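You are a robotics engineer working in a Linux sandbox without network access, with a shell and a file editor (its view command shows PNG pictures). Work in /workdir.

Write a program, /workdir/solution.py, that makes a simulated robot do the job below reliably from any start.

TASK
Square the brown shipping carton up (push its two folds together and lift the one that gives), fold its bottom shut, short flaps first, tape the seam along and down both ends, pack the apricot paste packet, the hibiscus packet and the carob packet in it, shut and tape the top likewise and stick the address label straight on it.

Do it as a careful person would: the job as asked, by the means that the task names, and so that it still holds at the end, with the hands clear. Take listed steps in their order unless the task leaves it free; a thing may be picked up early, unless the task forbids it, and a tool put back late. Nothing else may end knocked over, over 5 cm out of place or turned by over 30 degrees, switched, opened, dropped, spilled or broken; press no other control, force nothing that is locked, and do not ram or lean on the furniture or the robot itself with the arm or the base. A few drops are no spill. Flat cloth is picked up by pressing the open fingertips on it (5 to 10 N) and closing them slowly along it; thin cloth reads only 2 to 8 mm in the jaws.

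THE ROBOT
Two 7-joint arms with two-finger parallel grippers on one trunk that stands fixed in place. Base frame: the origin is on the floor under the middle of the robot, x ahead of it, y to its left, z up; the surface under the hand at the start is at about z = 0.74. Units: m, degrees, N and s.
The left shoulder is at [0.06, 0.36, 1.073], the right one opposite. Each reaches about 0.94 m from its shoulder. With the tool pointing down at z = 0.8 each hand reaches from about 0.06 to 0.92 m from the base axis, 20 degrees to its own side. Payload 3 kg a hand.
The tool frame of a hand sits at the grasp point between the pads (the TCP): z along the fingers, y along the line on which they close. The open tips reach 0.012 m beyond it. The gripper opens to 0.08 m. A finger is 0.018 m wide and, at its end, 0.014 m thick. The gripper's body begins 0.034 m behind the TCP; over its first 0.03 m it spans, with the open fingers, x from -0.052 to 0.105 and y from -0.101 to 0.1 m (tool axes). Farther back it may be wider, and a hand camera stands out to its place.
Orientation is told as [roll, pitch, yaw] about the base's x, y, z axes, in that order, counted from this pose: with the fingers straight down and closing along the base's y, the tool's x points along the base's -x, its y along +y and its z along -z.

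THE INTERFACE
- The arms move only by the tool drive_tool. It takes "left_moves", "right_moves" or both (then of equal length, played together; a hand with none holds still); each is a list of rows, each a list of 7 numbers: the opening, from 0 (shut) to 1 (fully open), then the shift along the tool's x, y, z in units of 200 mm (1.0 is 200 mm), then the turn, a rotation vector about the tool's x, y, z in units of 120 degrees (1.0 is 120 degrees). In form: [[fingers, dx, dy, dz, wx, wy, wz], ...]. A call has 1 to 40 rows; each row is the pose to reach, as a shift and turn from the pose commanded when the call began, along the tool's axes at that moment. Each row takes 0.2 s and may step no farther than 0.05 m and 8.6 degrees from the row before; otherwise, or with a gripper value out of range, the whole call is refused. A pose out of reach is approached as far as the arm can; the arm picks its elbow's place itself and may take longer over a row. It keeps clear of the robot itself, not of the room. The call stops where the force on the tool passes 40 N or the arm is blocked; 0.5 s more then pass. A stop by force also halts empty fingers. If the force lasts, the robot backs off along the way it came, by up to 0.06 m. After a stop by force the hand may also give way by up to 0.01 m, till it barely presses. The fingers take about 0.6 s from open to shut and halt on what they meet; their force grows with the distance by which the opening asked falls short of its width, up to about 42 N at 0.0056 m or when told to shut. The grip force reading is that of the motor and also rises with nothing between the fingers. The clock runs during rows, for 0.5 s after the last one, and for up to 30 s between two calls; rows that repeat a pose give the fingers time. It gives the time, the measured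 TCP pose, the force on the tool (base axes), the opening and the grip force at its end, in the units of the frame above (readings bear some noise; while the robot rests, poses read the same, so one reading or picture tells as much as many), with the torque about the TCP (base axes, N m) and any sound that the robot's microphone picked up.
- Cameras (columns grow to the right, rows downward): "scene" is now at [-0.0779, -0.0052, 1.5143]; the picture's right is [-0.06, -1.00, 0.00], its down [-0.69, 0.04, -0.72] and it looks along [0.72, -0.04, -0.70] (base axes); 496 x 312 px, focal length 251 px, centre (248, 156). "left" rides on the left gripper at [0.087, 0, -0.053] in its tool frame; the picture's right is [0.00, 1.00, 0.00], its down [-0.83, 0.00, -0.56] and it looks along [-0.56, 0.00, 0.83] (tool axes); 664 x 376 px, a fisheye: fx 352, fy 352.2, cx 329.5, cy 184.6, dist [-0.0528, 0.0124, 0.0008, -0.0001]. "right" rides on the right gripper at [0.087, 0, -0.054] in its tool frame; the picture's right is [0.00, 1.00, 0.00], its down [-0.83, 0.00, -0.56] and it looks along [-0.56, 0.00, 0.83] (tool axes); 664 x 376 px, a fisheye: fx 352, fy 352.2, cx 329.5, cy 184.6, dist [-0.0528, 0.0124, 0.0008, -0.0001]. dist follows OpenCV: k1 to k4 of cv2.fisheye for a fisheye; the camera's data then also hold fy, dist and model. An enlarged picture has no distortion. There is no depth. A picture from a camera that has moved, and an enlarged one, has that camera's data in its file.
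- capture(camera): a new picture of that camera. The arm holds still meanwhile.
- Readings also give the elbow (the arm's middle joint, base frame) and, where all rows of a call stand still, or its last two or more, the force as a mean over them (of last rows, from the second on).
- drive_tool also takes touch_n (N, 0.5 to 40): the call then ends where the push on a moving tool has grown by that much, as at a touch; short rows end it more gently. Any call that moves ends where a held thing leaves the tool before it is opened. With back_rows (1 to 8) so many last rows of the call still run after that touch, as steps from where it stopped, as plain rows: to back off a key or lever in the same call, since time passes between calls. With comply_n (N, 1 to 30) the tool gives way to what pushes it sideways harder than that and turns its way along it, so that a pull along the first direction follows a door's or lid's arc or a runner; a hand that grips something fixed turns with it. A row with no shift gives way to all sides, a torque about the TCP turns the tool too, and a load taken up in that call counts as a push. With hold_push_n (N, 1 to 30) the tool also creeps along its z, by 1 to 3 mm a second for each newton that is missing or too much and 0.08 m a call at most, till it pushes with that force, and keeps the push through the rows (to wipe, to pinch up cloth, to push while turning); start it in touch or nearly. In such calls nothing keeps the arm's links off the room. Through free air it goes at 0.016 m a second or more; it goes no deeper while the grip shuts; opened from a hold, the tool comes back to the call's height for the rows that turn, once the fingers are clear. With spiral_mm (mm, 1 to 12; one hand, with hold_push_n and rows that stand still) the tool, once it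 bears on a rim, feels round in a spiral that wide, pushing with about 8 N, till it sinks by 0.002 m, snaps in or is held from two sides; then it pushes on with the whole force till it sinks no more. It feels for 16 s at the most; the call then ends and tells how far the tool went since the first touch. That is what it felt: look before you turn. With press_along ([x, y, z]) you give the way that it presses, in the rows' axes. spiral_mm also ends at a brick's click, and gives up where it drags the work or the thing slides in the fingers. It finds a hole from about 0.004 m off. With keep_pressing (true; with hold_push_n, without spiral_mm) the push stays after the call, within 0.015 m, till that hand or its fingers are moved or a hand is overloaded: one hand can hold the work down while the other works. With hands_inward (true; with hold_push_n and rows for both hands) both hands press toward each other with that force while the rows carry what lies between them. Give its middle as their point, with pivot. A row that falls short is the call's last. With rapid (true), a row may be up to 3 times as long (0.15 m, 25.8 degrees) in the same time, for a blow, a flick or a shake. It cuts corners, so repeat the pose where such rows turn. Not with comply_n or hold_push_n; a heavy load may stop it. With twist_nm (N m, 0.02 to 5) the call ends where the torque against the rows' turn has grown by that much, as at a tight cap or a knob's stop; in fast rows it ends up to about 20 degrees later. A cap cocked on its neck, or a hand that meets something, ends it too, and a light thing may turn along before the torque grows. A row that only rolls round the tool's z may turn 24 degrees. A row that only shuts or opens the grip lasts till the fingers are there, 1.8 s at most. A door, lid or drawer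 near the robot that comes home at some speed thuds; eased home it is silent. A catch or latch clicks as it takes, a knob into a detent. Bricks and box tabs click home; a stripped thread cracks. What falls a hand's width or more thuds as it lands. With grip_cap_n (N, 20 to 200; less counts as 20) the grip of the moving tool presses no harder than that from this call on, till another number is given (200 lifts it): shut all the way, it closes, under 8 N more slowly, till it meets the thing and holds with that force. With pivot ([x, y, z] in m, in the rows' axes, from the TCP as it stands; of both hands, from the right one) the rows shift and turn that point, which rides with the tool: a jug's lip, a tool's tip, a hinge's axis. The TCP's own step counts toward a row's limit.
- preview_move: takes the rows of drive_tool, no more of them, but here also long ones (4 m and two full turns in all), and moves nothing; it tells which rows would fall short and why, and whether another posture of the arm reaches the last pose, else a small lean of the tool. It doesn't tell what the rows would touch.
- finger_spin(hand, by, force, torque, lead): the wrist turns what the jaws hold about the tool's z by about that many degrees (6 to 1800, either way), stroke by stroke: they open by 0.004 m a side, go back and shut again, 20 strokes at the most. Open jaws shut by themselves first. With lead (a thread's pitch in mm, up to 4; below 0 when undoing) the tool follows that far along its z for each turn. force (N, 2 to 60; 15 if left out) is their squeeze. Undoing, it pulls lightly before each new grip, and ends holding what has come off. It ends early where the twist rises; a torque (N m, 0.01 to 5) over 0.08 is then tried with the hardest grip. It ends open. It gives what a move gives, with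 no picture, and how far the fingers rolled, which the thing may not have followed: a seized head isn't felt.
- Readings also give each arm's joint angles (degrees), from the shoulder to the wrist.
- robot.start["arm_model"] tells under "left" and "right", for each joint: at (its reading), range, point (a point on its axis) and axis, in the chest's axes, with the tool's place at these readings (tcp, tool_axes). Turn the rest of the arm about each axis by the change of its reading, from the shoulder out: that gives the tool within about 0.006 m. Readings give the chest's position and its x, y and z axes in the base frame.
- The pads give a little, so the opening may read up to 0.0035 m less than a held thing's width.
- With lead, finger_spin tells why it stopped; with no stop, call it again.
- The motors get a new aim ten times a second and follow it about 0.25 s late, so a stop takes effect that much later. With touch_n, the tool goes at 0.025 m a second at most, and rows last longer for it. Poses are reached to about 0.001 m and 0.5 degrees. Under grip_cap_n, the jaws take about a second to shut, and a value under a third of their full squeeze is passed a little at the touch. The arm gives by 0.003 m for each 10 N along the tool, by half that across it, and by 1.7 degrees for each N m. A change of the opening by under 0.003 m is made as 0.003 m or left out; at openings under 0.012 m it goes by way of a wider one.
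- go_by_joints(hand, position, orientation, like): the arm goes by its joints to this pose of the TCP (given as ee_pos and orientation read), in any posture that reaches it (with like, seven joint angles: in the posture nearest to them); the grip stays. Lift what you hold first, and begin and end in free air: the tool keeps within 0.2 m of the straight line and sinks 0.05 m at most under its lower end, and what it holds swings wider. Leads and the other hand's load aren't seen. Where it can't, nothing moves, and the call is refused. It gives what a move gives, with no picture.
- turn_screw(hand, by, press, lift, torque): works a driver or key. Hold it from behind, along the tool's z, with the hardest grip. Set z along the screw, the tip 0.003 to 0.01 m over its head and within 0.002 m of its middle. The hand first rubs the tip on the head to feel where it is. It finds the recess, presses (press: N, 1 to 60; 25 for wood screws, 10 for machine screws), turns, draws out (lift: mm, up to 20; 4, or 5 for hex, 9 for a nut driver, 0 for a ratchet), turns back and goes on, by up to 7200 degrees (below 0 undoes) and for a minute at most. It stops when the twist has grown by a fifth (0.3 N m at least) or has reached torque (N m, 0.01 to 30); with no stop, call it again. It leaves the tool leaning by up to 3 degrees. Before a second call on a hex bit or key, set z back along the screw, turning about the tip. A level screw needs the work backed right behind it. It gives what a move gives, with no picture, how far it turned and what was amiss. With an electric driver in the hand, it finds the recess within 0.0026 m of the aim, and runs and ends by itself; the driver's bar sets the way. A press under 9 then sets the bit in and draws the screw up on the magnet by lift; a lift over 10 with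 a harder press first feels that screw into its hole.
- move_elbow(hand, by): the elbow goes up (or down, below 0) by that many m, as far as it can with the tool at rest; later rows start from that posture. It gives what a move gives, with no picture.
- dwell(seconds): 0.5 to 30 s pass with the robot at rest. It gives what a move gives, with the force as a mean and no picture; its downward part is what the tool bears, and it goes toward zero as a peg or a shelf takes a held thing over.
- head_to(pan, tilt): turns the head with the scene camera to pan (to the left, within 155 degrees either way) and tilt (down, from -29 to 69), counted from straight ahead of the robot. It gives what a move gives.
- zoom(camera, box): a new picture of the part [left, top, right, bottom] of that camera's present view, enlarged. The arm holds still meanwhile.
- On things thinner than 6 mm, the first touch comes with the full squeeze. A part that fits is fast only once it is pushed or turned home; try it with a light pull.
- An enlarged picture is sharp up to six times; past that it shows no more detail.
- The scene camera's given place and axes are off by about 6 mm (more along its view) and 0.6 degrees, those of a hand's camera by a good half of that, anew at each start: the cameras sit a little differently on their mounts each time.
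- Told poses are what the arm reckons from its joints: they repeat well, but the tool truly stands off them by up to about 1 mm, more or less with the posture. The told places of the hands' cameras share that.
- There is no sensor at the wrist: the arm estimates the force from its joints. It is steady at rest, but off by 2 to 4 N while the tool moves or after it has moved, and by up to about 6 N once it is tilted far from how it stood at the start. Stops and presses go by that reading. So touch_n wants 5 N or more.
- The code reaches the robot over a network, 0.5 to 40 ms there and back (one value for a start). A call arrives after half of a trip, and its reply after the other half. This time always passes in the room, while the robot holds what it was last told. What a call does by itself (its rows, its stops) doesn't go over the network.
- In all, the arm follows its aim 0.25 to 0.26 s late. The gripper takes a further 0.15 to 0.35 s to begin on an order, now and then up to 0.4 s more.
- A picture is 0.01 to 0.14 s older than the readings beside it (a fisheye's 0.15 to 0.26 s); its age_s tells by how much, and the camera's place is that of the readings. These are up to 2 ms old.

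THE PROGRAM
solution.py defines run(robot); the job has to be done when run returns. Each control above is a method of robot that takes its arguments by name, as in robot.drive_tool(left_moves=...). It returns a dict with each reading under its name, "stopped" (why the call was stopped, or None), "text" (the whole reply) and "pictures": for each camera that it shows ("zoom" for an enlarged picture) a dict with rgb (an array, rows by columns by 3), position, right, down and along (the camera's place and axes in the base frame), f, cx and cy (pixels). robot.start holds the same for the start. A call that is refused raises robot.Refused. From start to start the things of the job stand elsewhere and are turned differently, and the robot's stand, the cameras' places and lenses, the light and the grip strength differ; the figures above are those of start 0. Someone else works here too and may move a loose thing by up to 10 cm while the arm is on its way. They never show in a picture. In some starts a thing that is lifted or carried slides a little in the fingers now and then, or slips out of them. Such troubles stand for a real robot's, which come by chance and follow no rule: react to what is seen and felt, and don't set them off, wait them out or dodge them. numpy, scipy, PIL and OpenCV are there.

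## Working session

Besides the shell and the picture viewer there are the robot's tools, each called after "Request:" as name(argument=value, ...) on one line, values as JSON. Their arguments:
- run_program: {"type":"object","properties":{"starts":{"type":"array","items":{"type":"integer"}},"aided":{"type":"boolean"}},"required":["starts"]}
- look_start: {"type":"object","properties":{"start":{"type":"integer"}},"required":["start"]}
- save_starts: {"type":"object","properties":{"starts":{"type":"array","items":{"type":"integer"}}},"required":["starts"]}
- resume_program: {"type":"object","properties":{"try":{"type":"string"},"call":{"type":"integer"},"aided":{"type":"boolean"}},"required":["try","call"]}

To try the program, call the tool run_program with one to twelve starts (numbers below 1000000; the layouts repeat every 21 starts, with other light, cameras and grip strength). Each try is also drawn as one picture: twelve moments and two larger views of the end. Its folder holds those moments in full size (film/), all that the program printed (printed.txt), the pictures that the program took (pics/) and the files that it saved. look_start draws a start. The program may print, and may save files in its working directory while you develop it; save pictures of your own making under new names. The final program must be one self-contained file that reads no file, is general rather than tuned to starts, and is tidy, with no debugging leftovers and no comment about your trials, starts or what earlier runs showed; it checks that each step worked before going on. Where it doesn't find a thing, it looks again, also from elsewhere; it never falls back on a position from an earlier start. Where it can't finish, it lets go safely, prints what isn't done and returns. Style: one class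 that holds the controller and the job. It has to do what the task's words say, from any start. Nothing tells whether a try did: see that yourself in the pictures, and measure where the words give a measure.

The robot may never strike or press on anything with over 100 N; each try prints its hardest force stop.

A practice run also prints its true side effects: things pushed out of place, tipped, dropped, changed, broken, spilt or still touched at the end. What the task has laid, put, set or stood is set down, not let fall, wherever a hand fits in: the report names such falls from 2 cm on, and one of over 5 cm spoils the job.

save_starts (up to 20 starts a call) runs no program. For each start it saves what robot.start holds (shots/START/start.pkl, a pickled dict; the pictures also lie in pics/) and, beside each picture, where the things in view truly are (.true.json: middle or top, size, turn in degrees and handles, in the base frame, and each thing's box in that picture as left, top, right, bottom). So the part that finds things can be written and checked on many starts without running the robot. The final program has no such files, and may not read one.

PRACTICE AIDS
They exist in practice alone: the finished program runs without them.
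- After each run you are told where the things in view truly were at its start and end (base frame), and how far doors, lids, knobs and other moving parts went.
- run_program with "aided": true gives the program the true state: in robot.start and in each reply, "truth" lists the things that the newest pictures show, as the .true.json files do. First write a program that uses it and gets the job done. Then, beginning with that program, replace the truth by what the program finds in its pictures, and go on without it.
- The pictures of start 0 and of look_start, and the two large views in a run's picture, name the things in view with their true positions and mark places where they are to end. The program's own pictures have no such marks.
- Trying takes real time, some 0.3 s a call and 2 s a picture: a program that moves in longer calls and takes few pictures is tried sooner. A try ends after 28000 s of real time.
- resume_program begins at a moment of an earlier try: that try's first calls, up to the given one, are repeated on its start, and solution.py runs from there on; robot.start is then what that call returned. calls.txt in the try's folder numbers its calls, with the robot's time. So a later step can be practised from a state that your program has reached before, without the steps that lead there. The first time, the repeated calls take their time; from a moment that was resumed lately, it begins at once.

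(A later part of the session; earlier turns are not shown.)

```bash
cd /workdir && cat src/a_see.py src/b_poses.py
```

```text
TABLE, TABLE_WIDTH, TABLE_DEPTH, WORK_DEPTH = 0.74, 1.25, 0.85, 0.46
HALF_LONG, HALF_WIDE, WALL, FLAP, BOARD = 0.105, 0.07, 0.101, 0.07, 0.0035
HALF_FLAT, HALF_TUBE = HALF_LONG + HALF_WIDE, WALL / 2 + FLAP
LABEL_LONG, LABEL_WIDE, FEEDER, TRAY = 0.114, 0.076, 0.075, 0.004
CUBE = np.array([(x, y, z) for x in (-1, 1) for y in (-1, 1) for z in (-1, 1)], float)

# Colours as log(red / green), log(blue / green) and log(brightness), each counted from the table's own.
PALETTE = {"table": [(0, 0, 0), (0, -0.02, -0.6)],
           "grey": [(0.15, 0.08, -0.15), (0.15, 0.07, 0.5)],
           "dark": [(0.09, 0.15, -0.75), (0.12, 0.05, -1.4)],
           "brown": [(0.36, -0.26, -0.1), (0.5, -0.5, -0.2), (0.48, -0.3, -0.8)],
           "orange": [(0.64, -1.1, -0.4), (0.62, -0.85, -0.45)],
           "red": [(1.35, -0.1, -0.6), (1.0, 0.12, -0.5)]}

# Colours as ranges of the first two, for things that have to be told from duller surroundings of the same hue.
RANGES = {"amber": ((0.4, -2), (1.0, -0.52)), "crimson": ((0.58, -0.14), (3, 1)), "cocoa": ((0.31, -0.52), (0.75, -0.04)),
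          "scarlet": ((0.88, -0.6), (3, 1))}


def project(picture, points):
    d = points - picture["position"]
    x, y, z = d @ picture["right"], d @ picture["down"], d @ picture["along"]
    scale = 1 / np.maximum(z, 1e-3)
    if picture.get("model") == "fisheye":
        r = np.hypot(x, y) + 1e-9
        angle = np.arctan2(r, z)
        scale = angle * np.polyval([*picture["dist"][::-1], 1], angle ** 2) / r
    return np.stack([picture["cx"] + picture["f"] * x * scale, picture["cy"] + picture.get("fy", picture["f"]) * y * scale], -1)


def shifted(picture, R, by):
    """The same picture with its camera turned by R about the origin and then moved."""
    return {**picture, **{key: R @ picture[key] for key in ("right", "down", "along")}, "position": R @ picture["position"] + by}


def tints(rgb):
    logs = np.log(cv2.GaussianBlur(rgb.astype(np.float32), (0, 0), 0.9) + 5)
    return np.dstack([logs[..., 0] - logs[..., 1], logs[..., 2] - logs[..., 1], logs.mean(2)])


def table_tint(picture):
    """The table is the largest greenish surface in view."""
    pixels = tints(picture["rgb"]).reshape(-1, 3)
    pixels = pixels[(pixels[:, 2] > 3.6) & (pixels[:, 1] < 0.15)]
    tint = np.median(pixels[pixels[:, 0] < np.percentile(pixels[:, 0], 4)], 0)
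    for _ in range(4):
        tint = np.median(pixels[np.hypot(*(pixels - tint)[:, :2].T) < 0.07], 0)
    return tint


def chart(picture, tint, blind, table, centre, span, pitch, blur=0.1):
    """A picture redrawn on the level plane through centre: for each colour +1 where it shows, -1 where another does,
    and 0 where nothing is seen, the spheres in blind are in the way or the view passes in front of the table."""
    steps, eye = np.arange(-span, span, pitch), np.asarray(picture["position"])
    points = centre + steps[None, :, None] * X + steps[:, None, None] * Y
    pixels = project(picture, points).astype(np.float32)
    seen = cv2.remap(np.ones(picture["rgb"].shape[:2], np.float32), pixels, None, cv2.INTER_NEAREST)
    rays = (points - eye) / np.linalg.norm(points - eye, axis=2, keepdims=True)
    for *ball, radius in blind:
        seen[rays @ (ball - eye) > math.sqrt(max(1e-6, (ball - eye) @ (ball - eye) - radius ** 2))] = 0
    if table is not None:
        seen[(eye + rays * (TABLE - eye[2]) / rays[..., 2:] - table) @ heading(table[2]) < -0.01] = 0
    shades = cv2.remap(tints(picture["rgb"]), pixels, None, cv2.INTER_LINEAR) - np.float32(tint)
    apart = {colour: np.min([np.linalg.norm((shades - np.float32(sample)) * np.float32((1, 1, 0.3)), axis=2)
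                             for sample in samples], 0) for colour, samples in PALETTE.items()}
    best, second = np.sort(list(apart.values()), 0)[:2]
    view = {colour: seen * cv2.GaussianBlur(np.tanh((np.where(d > best, best, second) - d) / 0.06), (0, 0), blur) for colour, d in apart.items()}
    for colour, (low, high) in RANGES.items():
        inside = np.minimum(shades[..., :2] - np.float32(low), np.float32(high) - shades[..., :2]).min(2)
        view[colour] = seen * cv2.morphologyEx(np.tanh(inside / 0.04), cv2.MORPH_CLOSE, np.ones((5 if pitch < 0.002 else 1,) * 2))
    view["pale"] = -np.maximum(view["dark"], view["table"])
    view["card"] = np.maximum(view["brown"], view["orange"])
    view["blank"] = -np.maximum(view["card"], view["table"])
    view["table"] = np.maximum(view["table"], -0.1)
    view["crack"] = seen * np.maximum(0, cv2.GaussianBlur(shades[..., 2], (0, 0), 0.006 / pitch) - shades[..., 2])
    return {"eye": eye, "corner": centre - (span, span, 0), "pitch": pitch, "seen": seen, **view}


def stencils(view, parts):
    """For each colour the pixels of a chart that convex parts (colour, corners) cover; later parts hide earlier ones."""
    canvas, colours = np.zeros(view["seen"].shape, np.uint8), list(dict(parts))
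    for colour, corners in parts:
        rays = corners - view["eye"]
        cast = view["eye"] - view["corner"] + rays * ((view["corner"][2] - view["eye"][2]) / rays[:, 2:])
        outline = cv2.convexHull(np.round(cast[:, :2] * 16 / view["pitch"]).astype(np.int32))
        cv2.fillConvexPoly(canvas, outline, 1 + colours.index(colour), shift=4)
    return {colour: (canvas == 1 + k).view(np.uint8) for k, colour in enumerate(colours)}


def agreement(views, parts):
    """The area over which the charts show the parts' colours, less that over which they show others."""
    return sum(cv2.mean(view[colour], mask)[0] * cv2.countNonZero(mask) * view["pitch"] ** 2
               for view in views for colour, mask in stencils(view, parts).items())


def likeness(views, parts):
    """1 where the parts show in their colours and those end at their edges, 0 or less where they don't show."""
    score = seen = whole = 0
    for view in views:
        rim = np.ones((1 + 2 * round(0.01 / view["pitch"]),) * 2, np.uint8)
        for colour, mask in stencils(view, parts).items():
            inside, around = mask > 0, cv2.dilate(mask, rim) > mask
            score += view[colour][inside].sum() - (view[colour] + view["seen"])[around].sum() * inside.sum() / max(1, around.sum())
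            seen += view["seen"][inside].sum()
            whole += inside.sum() / len(views)
    return score / max(seen, 0.6 * whole, 1)


def descend(cost, guess, steps, tries=400):
    """The values near a guess at which a cost is least."""
    steps = np.asarray(steps, float)
    for scale in (1, 0.4):
        simplex = np.vstack([guess, guess + scale * np.diag(steps)]) / steps
        guess = steps * minimize(lambda values: cost(*values * steps), simplex[0], method="Nelder-Mead",
                                 options={"initial_simplex": simplex, "xatol": 0.02, "fatol": 1e9, "maxfev": tries}).x
    return guess


def fit(views, model, guess, steps=(0.01, 0.01, 5, 12, 12)):
    return descend(lambda *values: -agreement(views, model(*values)), vec(*guess), steps[:len(guess)])


def search(views, model, colour, size, allowed, yaws=range(0, 360, 10), extra=()):
    """Fits of a model to the likeliest patches of a colour that are about size across; allowed(x, y) tells where."""
    def turned(x, y, *_):
        return max(((x, y, yaw, *extra) for yaw in yaws), key=lambda seed: agreement(views, model(*seed)))

    pitch, corner = views[0]["pitch"], views[0]["corner"]
    patches = np.maximum(sum(view[colour] for view in views) / np.maximum(1, sum(view["seen"] for view in views)), 0)
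    patches = cv2.GaussianBlur(patches, (0, 0), size / pitch / 3) - cv2.GaussianBlur(patches, (0, 0), size / pitch)
    rows, columns = np.nonzero((patches == cv2.dilate(patches, np.ones((9, 9)))) & (patches > 0.03))
    peaks = [corner[:2] + pitch * vec(columns[k], rows[k]) for k in np.argsort(-patches[rows, columns])]
    seeds = [turned(*peak) for peak in [peak for peak in peaks if allowed(*peak)][:8]]
    seeds.sort(key=lambda seed: -likeness(views, model(*seed)))
    return [fit(views, model, turned(*fit(views, model, seed))) for seed in seeds[:3]]


def block(x, y, yaw, middle, half):
    """Corners of a block whose middle is given in the frame that stands on the table at x, y, turned by yaw."""
    return vec(x, y, TABLE) + (CUBE * half + middle) @ turn(Z, yaw).T


def outline(place, half):
    """Points round a rectangle just over the table, as spheres of no size."""
    corners = block(*place, (0, 0, 0.01), (*half, 0))[[0, 2, 6, 4]]
    return np.vstack([beads(a, b, 15, 0) for a, b in zip(corners, np.roll(corners, 1, 0))])


def disc(x, y, radius, low, high):
    return np.array([(x + radius * cos(a), y + radius * sin(a), TABLE + z) for a in range(0, 360, 20) for z in (low, high)])


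def table_model(x, y, yaw):
    """x, y: the middle of the front edge; yaw: from there to the back."""
    return [("table", block(x, y, yaw, (TABLE_DEPTH / 2, 0, -0.01), (TABLE_DEPTH / 2, TABLE_WIDTH / 2, 0.01)))]


def flat_model(x, y, yaw, raised_mm=0.0):
    return [("brown", block(x, y, yaw, (0, 0, 0.006 + raised_mm / 1000), (*half, 0.006)))
            for half in ((HALF_FLAT, WALL / 2), (HALF_FLAT - 0.005, HALF_TUBE - 0.001))]


def slots_model(x, y, yaw):
    """The slots between the upper layer's flaps: they lie nearer to the fold that stays on the table."""
    return [("crack", block(x, y, yaw, (HALF_WIDE - HALF_LONG, side * 0.085, 0.011), (0.007, 0.03, 0))) for side in (-1, 1)]


def run_in(angle):
    """How far the fold that stays down is pushed along the table while the short walls rise by angle."""
    return min(0.08, 2 * HALF_WIDE * (1 - cos(angle)))


def tube_model(x, y, yaw, angle):
    """x, y, yaw: the place of the flat carton from which the tube would have been raised."""
    angle = min(angle, 120)
    bottom = block(x, y, yaw, (run_in(angle) - HALF_WIDE, 0, 0), (HALF_LONG + 0.002, HALF_TUBE - 0.001, 0))
    return [("brown", np.vstack([bottom, bottom + 2 * HALF_WIDE * (heading(yaw) * cos(angle) + Z * sin(angle)) + 2 * BOARD * Z]))]


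def box_model(rim):
    """The carton standing up to rim, its short and long flaps bent inwards from upright by so many degrees."""
    def model(x, y, yaw, short, long):
        half_height = (rim - TABLE) / 2
        parts = [block(x, y, yaw, (0, 0, half_height), (HALF_LONG + BOARD, HALF_WIDE + BOARD, half_height))]
        for side in range(4):
            half, width, bend = (HALF_WIDE, HALF_LONG, long) if side % 2 else (HALF_LONG, HALF_WIDE, short)
            out = heading(yaw + 90 * side)
            up = Z * cos(bend) - out * sin(bend)
            parts.append(vec(x, y, rim) + out * (half + BOARD / 2) + up * FLAP / 2
                         + CUBE @ [up * FLAP / 2, left_of(out) * width, np.cross(up, left_of(out)) * BOARD / 2])
        return [("card", part) for part in parts]
    return model


def gun_model(x, y, yaw):
    """x, y: the middle of the roll; yaw: from the handle to the head."""
    return [("red", block(x, y, yaw, (-0.126, -0.022, 0.029), (0.064, 0.011, 0.015))),
            ("orange", disc(x, y, 0.053, 0.005, 0.053)), ("red", disc(x, y, 0.036, 0.056, 0.058))]



def label_model(x, y, yaw):
    """x, y: the middle of the label; yaw: from its free end to the feeder's back."""
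    return [("dark", block(x, y, yaw, (0.028, 0, FEEDER / 2), (0.052, 0.056, FEEDER / 2))),
            ("pale", block(x, y, yaw, (0.003, 0, FEEDER), (LABEL_LONG / 2 + 0.003, LABEL_WIDE / 2 + 0.002, 0)))]


def stuck_label_model(x, y, yaw):
    return [("blank", block(x, y, yaw, (0, 0, WALL + BOARD), (LABEL_LONG / 2, LABEL_WIDE / 2, 0)))]


def packet_model(colour, length, width, height):
    return lambda x, y, yaw: [(colour, block(x, y, yaw, (0, 0, TRAY + height / 2), (length / 2, width / 2, height / 2)))]


LIKE = 0.25

PACKETS = {"apricot paste packet": ("amber", 0.112, 0.052, 0.03), "hibiscus packet": ("crimson", 0.1, 0.052, 0.04),
           "carob packet": ("cocoa", 0.09, 0.05, 0.036)}

# For each thing its model and the colour, size and height of the patch that gives it away.
THINGS = {"carton": (flat_model, "brown", 0.25, 0.01), "label": (label_model, "grey", 0.08, FEEDER), "tape gun": (gun_model, "red", 0.07, 0.058),
          **{name: (packet_model(colour, *size), colour, 0.06, size[2]) for name, (colour, *size) in PACKETS.items()}}

# The blocks that things take up.
BULK = {"label": [(0.028, 0, 0, 0.057, 0.06, FEEDER), (0, 0, FEEDER, 0.057, 0.042, 0)], "tray": [(0, 0, 0, 0.135, 0.075, 0.012)],
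        "tape gun": [(0.03, -0.008, 0, 0.087, 0.062, 0.058), (-0.12, -0.022, 0, 0.07, 0.011, 0.044)],
        **{name: [(0, 0, 0, length / 2, width / 2, TRAY + height)] for name, (_, length, width, height) in PACKETS.items()}}


# Goals of the hands: dicts from a hand to (position, axes, opening).

LOW_RIM, HIGH_RIM = TABLE + WALL + BOARD, TABLE + WALL + FLAP
TIP, HEEL, TOE = vec(0, 0, 0.012), vec(-0.009, 0, 0.012), vec(0.009, 0, 0.012)

# The gun's frame: from the roll's middle along the handle to the head, to the left of that and up, as it lies.
ROLLER, GRIP, GUN_TILT = vec(0.104, -0.056, 0), vec(-0.074, -0.022, 0.007), 5
GUN = np.vstack([beads((-0.177, -0.022, 0), (-0.067, -0.022, 0), 4, 0.017), beads(ROLLER - 0.015 * Z, ROLLER + 0.015 * Z, 2, 0.015),
                 [(0.028 * cos(a), 0.028 * sin(a), 0, 0.033) for a in range(0, 360, 60)], (0.063, -0.041, 0, 0.028)])
GUN_AXES = axes(-Z * cos(GUN_TILT) - X * sin(GUN_TILT), -X)
GUN_IN_HAND = carried(GUN, -GRIP @ GUN_AXES, GUN_AXES.T)


def frame(x, y, yaw):
    return vec(x, y, 0), heading(yaw)


def pressing(hand, place, spin, lean):
    """Fingertips on the middle of the flat carton."""
    centre, u = frame(*place)
    return {hand: (*placing(centre + (TABLE + 0.004) * Z, leaning(turn(Z, spin) @ u, lean, -1), TOE if lean else TIP), 1.0)}


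def folding(place, camera, angle, push, press=0.0):
    """The left hand behind the fold that stays down and the right hand on the other, the short walls raised by angle."""
    middle, u = frame(*place)
    foot = middle + u * (run_in(angle) - HALF_FLAT) + TABLE * Z
    lean = np.interp(angle, (40, 68), (0, 23))
    p, R = placing(foot + push * u + (0.001 + 0.018 * sin(lean)) * Z, leaning(u, lean, -1), HEEL)
    body = p + R @ vec(-0.052, 0, -0.04) - foot
    p -= u * max(0, body @ u - body[2] * cos(angle) / max(sin(angle), 0.01) + BOARD - push)
    fold = foot + 2 * HALF_LONG * u + 2 * HALF_WIDE * (cos(angle) * u + sin(angle) * Z)
    fold += (0.0015 + 0.004 * max(0, cos(angle)) - press) * Z + (np.interp(angle, (60, 88), (0.018, -0.003)) - push) * u
    slanted = leaning(-u, np.interp(angle, (60, 90, 135), (8, 20, 35)), camera)
    return {"left": (p, R, 0.25), "right": (*placing(fold, slanted, HEEL if camera > 0 else TOE), 0.7)}


def between(start, end, f):
    return start + f * vec(*(end - start)[:2], wrap(end[2] - start[2]))


def near(place, other, distance, angle, period=360):
    return math.dist(place[:2], other[:2]) < distance and abs(wrap(place[2] - other[2], period)) < angle


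def tumbling(start, end, shape, tilt, f, gap, lift=0.0):
    """Both hands on the carton's sides, the part f through a quarter turn that brings its near side up.

    The yaws of start and end point to the left hand. The shape gives half the width between the hands, how far the
    carton reaches behind and below the fingertips, how far above its middle these are and the hands' lean.
    The hands point ahead by tilt at first."""
    half, back, below, above, lean = shape
    centre, k = frame(*between(start, end, f))
    centre -= left_of(k) * above * f
    d = -Z * cos(tilt - 90 * f) - left_of(k) * sin(tilt - 90 * f)
    centre[2] = TABLE + back * sin(90 * f) + below * cos(90 * f) + lift
    return {hand: (*placing(centre - n * (half + gap), axes(n * sin(lean) + d * cos(lean), d * sin(lean) - n * cos(lean)), HEEL), 0.6)
            for hand, n in (("left", -k), ("right", k))}


TUBE_UP = (HALF_LONG + BOARD, HALF_TUBE, 0.09, 0.0165, 50)
BOX_OVER = (HALF_WIDE + BOARD, HALF_LONG + BOARD, 0.1, 0, 55)
BOX_UP = (HALF_WIDE + BOARD, 0.075, HALF_LONG + BOARD, 0, 50)
TUMBLE_WAY = [(0, 0.015), (0.25, 0, 0.015), (0.5, 0, 0.015), (0.75, 0, 0.015), (1, 0.006), (1, 0.02, 0.025)]


def tucking(place, rim, along, up, jaws=1.0):
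    """The inner finger of each hand at a short flap, so far inside and above its hinge."""
    centre, k = frame(*place)
    goals = {}
    for hand, n in (("left", -k), ("right", k)):
        R = axes(n * sin(20) - Z * cos(20), left_of(k))
        finger = TIP + Y * (0.007 + 0.04 * jaws) * np.sign(R[:, 1] @ n)
        goals[hand] = (*placing(centre + n * (along - HALF_LONG) + Z * (rim - BOARD + up), R, finger), jaws)
    return goals


def closing(place, rim, bend, radius=None):
    """The hands on the outsides of the long flaps, which are bent inwards by bend."""
    centre, t = frame(*place)
    radius = radius or np.interp(bend, (45, 75), (0.059, 0.048))
    return {hand: (*placing(centre + n * (radius * sin(bend) - BOARD * cos(bend) - HALF_WIDE)
                            + Z * (rim + radius * cos(bend) + BOARD * sin(bend)), leaning(n, 38, -1), TOE if bend > 52 else HEEL), 0.7)
            for hand, n in (("left", -left_of(t)), ("right", left_of(t)))}


def holding(hand, place, back=0.0, up=0.0):
    """One hand's fingertips on both short flaps of the packed carton, close to the long flap on its own side."""
    centre, t = frame(*place)
    n = left_of(t) * (1 if hand == "right" else -1)
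    return {hand: (*placing(centre + n * (0.028 - HALF_WIDE - back) + Z * (LOW_RIM - 0.006 + up), leaning(n, 12, -1), TIP), 1.0)}


def spreading(place, half, bend):
    """The hands on the insides of the flaps that stand half from the centre, which are bent outwards by bend."""
    centre, k = frame(*place)
    hinge = LOW_RIM - BOARD * (half > HALF_WIDE)
    return {hand: (*placing(centre + n * (half + 0.052 * sin(bend)) + Z * (hinge + 0.052 * cos(bend)), leaning(-n, 22, -1), TOE), 0.6)
            for hand, n in (("left", k), ("right", -k))}


def pinching(hand, place, rim, side, bend, camera):
    """The jaws round the flap on the side so many degrees from the seam's direction."""
    centre, out = frame(*place[:2], place[2] + side)
    half, hinge = (HALF_WIDE, rim) if side % 180 else (HALF_LONG, rim - BOARD)
    up = Z * cos(bend) - out * sin(bend)
    return {hand: (centre + out * (half + BOARD / 2) + Z * hinge + up * (FLAP - 0.014), axes(-up, camera * left_of(out)), 0.0)}


def gun_grasps(place):
    """The jaws round the handle, close to the roll. In lifting they roll the gun towards its edge, so that it does not droop."""
    centre, a = frame(*place)
    R = turn(Z, place[2])
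    return [[{"left": (centre + (TABLE + 0.029 + lift) * Z + R @ GRIP, turn(a, roll) @ R @ GUN_AXES, 0.0)} for lift, roll in zip((0, 0.09), rolls)]
            for rolls in ((0, -30), (0, 35), (10, 40), (20, 45))]


def taping(place, top, s, h, lean, aside=0.0):
    """The gun with its roller s along the seam and h above the top, its handle leaning forwards."""
    centre, t = frame(*place)
    a, b = -Z * cos(lean) - t * sin(lean), -t * cos(lean) + Z * sin(lean)
    R = np.column_stack([a, b, np.cross(a, b)])
    return {"left": (centre + s * t + aside * left_of(t) + (top + h) * Z + R @ (GRIP - ROLLER), R @ GUN_AXES, 0.0)}


def steadying(place, top, s, spin, lean, camera, jaws=1.0):
    """The right hand's fingertips on the top, on both sides of the seam."""
    centre, t = frame(*place)
    R = leaning(turn(Z, spin) @ t, lean, camera)
    return {"right": (*placing(centre + s * t + top * Z, R, TIP - camera * 0.009 * sin(min(90, 4 * lean)) * X), jaws)}


GUN_WAY = [(-0.03, 0.08, -10, 0.22), (-0.16, 0.04, -20, 0.1), (-0.15, -0.02, -25), (-0.12, 0.015, -25), (-0.075, 0.0125, -25),
           (0.01, 0.0125, 15), (0.1, 0.0125, 50), (0.15, -0.044, 45)]
AHEAD_OF_GUN = [(0.052, spin, lean, 1) for spin in (55, 45, 65) for lean in (45, 50)]
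BEHIND_GUN = [(-0.055, spin, lean, -1) for spin in (0, 30, 60) for lean in (0, 20, 40)]


def packet_grasps(place, height):
    centre, along = frame(*place)
    return [[{"left": (centre + (TABLE + TRAY + height - 0.006 + lift) * Z, turn(along, roll) @ leaning(way * along, 20), 0.0)} for lift in (0, 0.05)]
            for roll in (0, 6, -6) for way in (1, -1)]


def packing(place, along, roll, height):
    centre, k = frame(*place)
    across = -left_of(k)
    return {"left": (centre + along * k + 0.008 * across + (TABLE + height) * Z, turn(across, roll) @ leaning(across, 20), 0.0)}


OPEN_FLAPS = (0, 0, 0.12, HALF_LONG + 0.057, HALF_WIDE + 0.057, 0.03)
SLOTS = {"apricot paste packet": (-0.056, -25, 0.06), "hibiscus packet": (-0.006, 0, 0.074), "carob packet": (0.058, 25, 0.068)}


def label_grasp(bend, d, lean):
    """The jaws round the label's free third, which begins at bend."""
    return {"right": (*placing(bend, axes(d * sin(lean) - Z * cos(lean), left_of(d)), (0, 0, 0.033)), 0.0)}


def label_grasps(place):
    middle, d = frame(*place)
    goal = label_grasp(middle - d * LABEL_LONG / 6 + (TABLE + FEEDER) * Z, d, 55)
    return [[goal, moved(goal, 0.02 * d + 0.13 * Z)]]


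def labelling(place, slope):
    """The label with its far edge on the top and the rest sloping up to the jaws."""
    centre, t = frame(*place)
    edge = centre + t * LABEL_LONG / 2 + (LOW_RIM + 0.0005) * Z
    return label_grasp(edge + (LABEL_LONG * 2 / 3 + 0.001 * (1 - slope / 45)) * (Z * sin(slope) - t * cos(slope)), t, 45 + slope / 3)


def only(hand, goals):
    return {hand: goals[hand]}


def moved(goals, by=0.0, back=0.0, jaws=None):
    """The same goals shifted, drawn back along the fingers or with another opening."""
    return {hand: (p + by - back * R[:, 2], R, opening if jaws is None else jaws) for hand, (p, R, opening) in goals.items()}


def legs(way, step, swing):
    """A way cut into straight legs of so many m and degrees at most."""
    path = way[:1]
    for goal in way[1:]:
        moves = {hand: (p, R, goal[hand][0] - p, Rotation.from_matrix(R.T @ goal[hand][1]).as_rotvec()) for hand, (p, R, _) in path[-1].items()}
        count = max(math.ceil(max(1, np.linalg.norm(shift) / step, math.degrees(np.linalg.norm(w)) / swing)) for _, _, shift, w in moves.values())
        path += [{hand: (p + shift * f, R @ Rotation.from_rotvec(w * f).as_matrix(), goal[hand][2]) for hand, (p, R, shift, w) in moves.items()}
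                 for f in np.arange(1, count + 1) / count]
    return path
```

```bash
cd /workdir && cat src/c_arms.py
```

```text
class Job:
    """Makes up, packs, tapes and labels the carton. A step that did not work raises RuntimeError."""

    def __init__(self, robot):
        self.robot = robot
        self.state = robot.start
        self.aim = {hand: (*self.pose(hand), min(1.0, self.state[hand + "_opening"] / 0.08)) for hand in HANDS}
        self.tint = {camera: table_tint(picture) for camera, picture in robot.start.get("pictures", {}).items()}
        self.sounds, self.places, self.parks, self.homes = "", {}, {}, {}
        self.table = self.head = self.bench = self.berth = self.dock = self.box = self.bends = self.load = None
        self.skew, self.rim, self.taped = (np.eye(3), np.zeros(3)), HIGH_RIM, False

    # ---------------------------------------------------------------- moving the arms

    def pose(self, hand):
        R = Rotation.from_euler("xyz", self.state[hand + "_orientation"], degrees=True).as_matrix()
        return vec(*self.state[hand + "_ee_pos"]), R @ TOOL_DOWN

    def reading(self, hand, name):
        return np.array(self.state[f"{hand}_{name}"])

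    def wait(self, seconds):
        self.state = self.robot.dwell(seconds=seconds)

    def rows(self, hand, path):
        p0, R0, _ = self.aim[hand]
        return [[float(jaws), *(R0.T @ (p - p0) / 0.2).tolist(),
                 *(Rotation.from_matrix(R0.T @ R).as_rotvec() / math.radians(120)).tolist()] for p, R, jaws in path]

    def move(self, *goals, step=0.04, swing=7.5, rest=0, exact=True, **options):
        """Drives the hands through the goals in straight lines, by so many m and degrees a row.

        Unless the move is exact, a goal out of reach is approached as far as the arm can."""
        path = legs([self.here(*goals[0]), *goals], step, swing)
        path += path[-1:] * rest
        for first in range(1, len(path), 40):
            part, failed = path[first:first + 40], None
            self.state = self.robot.drive_tool(
                **{hand + "_moves": self.rows(hand, [row[hand] for row in part]) for hand in part[0]}, **options)
            self.sounds += " ".join(line for line in self.state["text"].splitlines() if "heard" in line)
            self.aim.update(part[-1])
            for hand, (p, _, jaws) in part[-1].items():
                short = math.dist(self.pose(hand)[0], p) > 0.012 + 0.0008 * math.hypot(*self.reading(hand, "wrist_force"))
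                if short or self.state["stopped"] or f"{hand} hand out of reach" in self.state["text"]:
                    self.aim[hand] = (*self.pose(hand), jaws)
                failed = failed or self.state["stopped"] or (short and exact and f"the {hand} hand fell short of its goal")
            if failed:
                raise RuntimeError(failed)

    def lower(self, goal):
        """Goes the last bit to a goal slowly, and back if a hand comes down on something."""
        before, free = self.here(*goal), {hand: self.reading(hand, "wrist_force") for hand in goal}
        self.move(goal, step=0.008)
        if max((self.reading(hand, "wrist_force") - free[hand])[2] for hand in goal) > 10:
            self.move(before, step=0.01)
            raise RuntimeError("a hand came down on something")

    def here(self, *hands, **change):
        return moved({hand: self.aim[hand] for hand in hands}, **change)

    def withdraw(self, hand, *shifts, step=0.04):
        self.move(*(self.here(hand, by=shift) for shift in shifts), step=step, exact=False)

    def course(self, hand, way, start=None):
        """How awkward a way is for an arm at best, and its postures at the goals, None at those out of reach.

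        From its first posture on, which may be given, the arm moves its joints as little as it can;
        where one of them runs out, it swings round."""
        (middle, ahead), worst, total, tracks = frame(*self.table), np.zeros(1), 0, []
        last = None if start is None else (*forward(hand, start), start[None])
        for p, R, _ in (goal[hand] for goal in way):
            q, tilt, *joints = postures(hand, p, R)
            if not len(q):
                worst = np.maximum(worst, 30 + 100 * abs(np.linalg.norm(p - 0.207 * R[:, 2] - SHOULDER[hand]) - 0.5))
                tracks.append(None)
                continue
            strain = strains(q, tilt)
            for joint, room in zip(joints, (0.15, 0.09, 0.09)):
                strain += (np.clip(abs((joint - middle) @ left_of(ahead)) + room - TABLE_WIDTH / 2, 0, None) / 0.015) ** 2
            if last:
                nearest = ((q * q).sum(1) - 2 * last[2] @ q.T).argmin(1)
                usual = 30 + 250 * math.dist(p, last[0]) + 75 * np.linalg.norm(cv2.Rodrigues(R.T @ last[1])[0])
                q, strain = q[nearest], strain[nearest] + (np.clip(abs(q[nearest] - last[2]).max(1) - usual, 0, None) / 8) ** 2
            strain = 30 * np.tanh(strain / 30)
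            worst, total, last = np.maximum(worst, strain), total + strain, (p, R, q)
            tracks.append(q)
        cost = worst + 0.2 * total / len(way)
        return cost.min(), [None if q is None else q[cost.argmin()] for q in tracks]

    def hover(self, goals, height):
        """Goals at travelling height over the given ones, drawn in towards the shoulders as far as the reach demands."""
        above = {}
        for hand, (p, R, jaws) in goals.items():
            inward = unit(flat(SHOULDER[hand] - p))
            poses = [(flat(p) + Z * max(height, p[2]) + inward * back, R, jaws) for back in np.arange(0, 0.3, 0.02)]
            above[hand] = poses[np.argmin([self.course(hand, [{hand: pose}])[0] + 0.3 * k for k, pose in enumerate(poses)])]
        return above

    def entry(self, way, height=1.07):
        """A way in short legs, beginning at travelling height."""
        return legs([self.hover(way[0], height), *way], 0.08, 25)

    def rise(self, *hands, height=1.07):
        """Lifts the hands to travelling height; one that cannot go straight up goes by way of its own shoulder's side."""
        if min(self.aim[hand][0][2] for hand in hands) < height - 0.01:
            self.move(self.hover(self.here(*hands), height), exact=False)
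        for hand in hands:
            if self.aim[hand][0][2] < height - 0.04:
                self.withdraw(hand, 0.12 * unit(flat(SHOULDER[hand] - self.aim[hand][0])))
                self.move(self.hover(self.here(hand), height))

    def swing_to(self, hand, *way):
        """Takes a hand through free air to the first goal of a way, in the easiest posture for all of it."""
        def via(f):
            place, turned = forward(hand, start + (goal - start) * f) if f < 1 else (p, R)
            return vec(*place[:2], max(place[2], low)), turned, jaws

        (p, R, _), start, goal = way[0][hand], self.reading(hand, "joint angles"), self.course(hand, way)[1][0]
        if goal is None:
            raise RuntimeError(f"the {hand} hand cannot reach {np.round(p, 2)}")
        parts, low, jaws = 1 + int(abs(goal - start)[:6].max() / 50), min(p[2], self.aim[hand][0][2]), self.aim[hand][2]
        for k in range(1, parts + 1):
            place, turned, _ = via(k / parts)
            angles = Rotation.from_matrix(turned @ TOOL_DOWN).as_euler("xyz", degrees=True)
            try:
                self.state = self.robot.go_by_joints(hand=hand, position=place.tolist(), orientation=angles.tolist(),
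                                                     like=(start + (goal - start) * k / parts).tolist())
                self.aim[hand] = (*self.pose(hand), jaws)
            except self.robot.Refused:
                self.move(*({hand: via((k - rest) / parts)} for rest in (0.8, 0.6, 0.4, 0.2, 0)), exact=False)
            if self.state["stopped"]:
                raise RuntimeError(self.state["stopped"])

    def approach(self, *way, height=1.07):
        """Brings the hands over the first goal of a way, in postures that suit all of it, and down to that goal."""
        self.rise(*way[0], height=height)
        self.move({hand: (*self.aim[hand][:2], jaws) for hand, (_, _, jaws) in way[0].items()})
        for hand in way[0]:
            self.swing_to(hand, *self.entry(way, height))
        self.move(way[0])

    def park(self, *hands):
        """Lifts the hands and takes them out of the head camera's view of the carton."""
        hands = [hand for hand in hands or HANDS if np.linalg.norm(self.aim[hand][0] - self.parks[hand][0]) > 0.01]
        if hands:
            self.rise(*hands)
        for hand in hands:
            self.swing_to(hand, self.parks)

    # ---------------------------------------------------------------- planning

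    def crowding(self, balls, margin, without=""):
        """How far spheres come inside a margin round the walls, the table, its back part and the things on it."""
        blocks = [(*self.table, 0, side * (TABLE_WIDTH / 2 + 0.5), 0, 2, 0.5, 2) for side in (-1, 1)]
        blocks += [(*self.table, WORK_DEPTH + 0.3 + back, 0, 0, 0.3, 1, height) for back, height in ((0, 0.1), (0.04, 0.3))]
        blocks += [(*self.table, 0.5, 0, -0.1 - margin, 0.5, 1, 0.1)]
        blocks += [(*place, *part) for name, place in self.places.items() if name != without for part in BULK.get(name, ())]
        blocks = np.array(blocks)
        room = clearances(balls, blocks)
        return ((np.maximum(0, margin - room) / 0.01) ** 2 + np.maximum(0, 0.005 - room) / 0.001 * (blocks[:, 5] == 0)).sum()

    def sweep(self, hand, way, without="", gun=False, start=None):
        """How awkward and how tight a way is for an arm, and the spheres that the arm takes up at each goal."""
        strain, track = self.course(hand, way, start)
        balls = [carried(PALM, *goal[hand][:2]) if q is None else spheres(hand, q, goal[hand][2]) for goal, q in zip(way, track)]
        if gun:
            balls = [np.vstack([arm, carried(GUN_IN_HAND, *goal[hand][:2])]) for arm, goal in zip(balls, way)]
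        return strain + self.crowding(np.vstack(balls), 0.015, without), balls

    def trouble(self, *way, without=""):
        return sum(self.sweep(hand, [goal for goal in way if hand in goal], without)[0] for hand in way[0])

    def easiest(self, ways, without="", dislikes=0):
        """The index of the way for one hand that gives the least trouble, the other arm staying where it is."""
        def cost(way):
            (hand,), (other,) = way[0], set(HANDS) - set(way[0])
            strain, balls = self.sweep(hand, self.entry(way), without)
            return strain + clash(np.vstack(balls), spheres(other, self.reading(other, "joint angles"), 1.0))

        return np.argmin(np.add([cost(way) for way in ways], dislikes))

    def folder(self, place):
        """The better side for the right hand's camera in squaring: the cost and the side."""
        return min((self.trouble(folding(place, camera, 0, -0.01), folding(place, camera, 60, 0),
                                 only("right", folding(place, camera, 135, 0))), camera) for camera in (1, -1))

    def tumbler(self, start, end, shape, tilts=(35, 50)):
        """The best tilt of the hands for a quarter turn: the cost and the tilt."""
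        return min((self.trouble(*(tumbling(start, end, shape, tilt, *point) for point in TUMBLE_WAY)), tilt) for tilt in tilts)

    def steadier(self, place, top, options, left):
        """The first easy way of holding the carton down that keeps off the left arm's spheres: the cost and the way."""
        goals = [steadying(place, top, *option) for option in options]
        arms = [self.sweep("right", [moved(goal, 0.12 * Z - 0.1 * heading(place[2] + 90)), moved(goal, 0.06 * Z), goal]) for goal in goals]
        costs = [strain + clash(np.vstack(left), np.vstack(right)) + 0.1 * k for k, (strain, right) in enumerate(arms)]
        return min(costs), options[np.argmin(costs)]

    def footing(self, place, half, margin=0.02, resting=None):
        """How badly a carton of these half sizes fits on the table at a place; all but its resting part may stand out."""
        front, ahead = frame(*self.table)
        depth = ((outline(place, resting or half)[:, :3] - front) @ ahead).min()
        return self.crowding(outline(place, half), margin) + (max(0, 0.02 - depth) / 0.035) ** 4

    def route(self, start, end):
        """The places through which the flat carton best passes from start to end, turning where there is room for that."""
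        count = 2 + int(abs(wrap(end[2] - start[2])) / 8)
        yaws = start[2] + wrap(end[2] - start[2]) * np.clip(np.arange(-2, count + 3) / count, 0, 1)
        grid = np.vstack([start[:2], end[:2], (start + end)[:2] / 2 + 0.014 * np.array(list(itertools.product(range(-9, 10), repeat=2)))])
        hops = ((grid[:, None] - grid) ** 2).sum(2) / 0.03 ** 2
        costs, trails = hops[0], []
        for yaw in yaws:
            through = (costs + [self.footing((*point, yaw), (HALF_FLAT, HALF_TUBE), 0.02, (0.06, 0.05)) for point in grid])[:, None] + hops
            costs, trails = through.min(0), [through.argmin(0), *trails]
        k, places = 1, [end]
        for yaw, trail in zip(yaws[::-1], trails):
            k = trail[k]
            places.insert(0, vec(*grid[k], yaw))
        return [start, *places]

    def squaring_cost(self, place):
        middle, u = frame(*place)
        way = place - self.places["carton"]
        yield math.hypot(*way[:2]) / 0.1 + abs(wrap(way[2])) / 90
        yield self.footing(place, (HALF_FLAT, HALF_TUBE), 0.012, (HALF_LONG + 0.02, WALL / 2 + 0.01))
        yield self.folder(place)[0]
        yield self.tumbler(vec(*(middle + 0.01 * u)[:2], place[2] + 180), self.bench, TUBE_UP)[0] / 2

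    def bench_cost(self, place):
        """The carton's place for the work in which the hands face each other; its yaw points to the left hand."""
        yield max(self.footing(place + side * Z, (HALF_LONG + BOARD, HALF_WIDE + BOARD)) for side in (0, 90))
        yield self.trouble(tucking(place, HIGH_RIM, -0.075, 0.022, 0.2), tucking(place, HIGH_RIM, 0.038, 0.02)) / 2
        yield self.trouble(spreading(place, HALF_WIDE, -16), spreading(place, HALF_WIDE, 90)) / 2
        yield self.tumbler(place, place, BOX_UP)[0] / 2
        yield self.tumbler(place, place, TUBE_UP)[0] / 2

    def berth_cost(self, place):
        """The carton's place for packing, where its open flaps leave room for the hand at the packets."""
        yield math.dist(place[:2], self.bench[:2]) / 0.1 + abs(place[2] - self.bench[2]) / 40
        yield self.footing(place, (HALF_LONG + BOARD, HALF_WIDE + BOARD))
        palms = [carried(PALM, *way[0]["left"][:2]) for name, (*_, height) in PACKETS.items() if name in self.places
                 for way in packet_grasps(self.places[name], height)[:2]]
        yield sum(max(0, 0.03 - clearances(palm, vec(*place, *OPEN_FLAPS)[None])[0]) ** 2 for palm in palms) / 0.01 ** 2
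        yield self.trouble(spreading(place, HALF_LONG, -16), spreading(place, HALF_LONG, 90)) / 2
        yield self.trouble(tucking(place, LOW_RIM, -0.075, 0.022, 0.2), tucking(place, LOW_RIM, 0.038, -0.02)) / 2
        yield self.trouble(*(packing(place, *slot) for slot in SLOTS.values())) / 2

    def dock_cost(self, place):
        """The carton's place for taping and labelling; its yaw is the way of the gun."""
        yield self.footing(place, (HALF_LONG + BOARD, HALF_WIDE + BOARD))
        for top in (LOW_RIM, HIGH_RIM):
            cost, left = self.sweep("left", [taping(place, top, *point) for point in GUN_WAY], gun=True)
            yield cost
            yield (self.steadier(place, top, AHEAD_OF_GUN[:4], left[:5])[0] + self.steadier(place, top, BEHIND_GUN[1::2], left[6:])[0]) / 2
        yield self.trouble(closing(place, LOW_RIM, -70, 0.08), closing(place, HIGH_RIM, 90)) / 2 + self.trouble(labelling(place, 0)) / 2
        yield self.tumbler(place + 90 * Z, self.bench, BOX_OVER)[0] / 2

    def best_place(self, costs, yaws):
        """The place round the carton with the least sum of costs; hopeless ones are dropped early."""
        def total(*place):
            for cost in itertools.accumulate(costs(vec(*place))):
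                if cost > 2 * min(tried.values(), default=math.inf) + 5:
                    return cost + 10
            tried[place] = cost
            return cost

        front, ahead = frame(*self.table)
        middle = front + left_of(ahead) * ((frame(*self.places["carton"])[0] - front) @ left_of(ahead))
        tried = {}
        for depth, side, yaw in itertools.product((0.15, 0.12, 0.19, 0.22, 0.25), (0, 0.03, -0.03, 0.07, -0.07, 0.11), yaws):
            total(*(middle + depth * ahead + side * left_of(ahead))[:2], yaw)
        for seed in sorted(tried, key=tried.get)[:1 if min(tried.values()) < 4 else 4]:
            descend(total, vec(*seed), (0.02, 0.02, 7), 40)
        return vec(*min(tried, key=tried.get))
```

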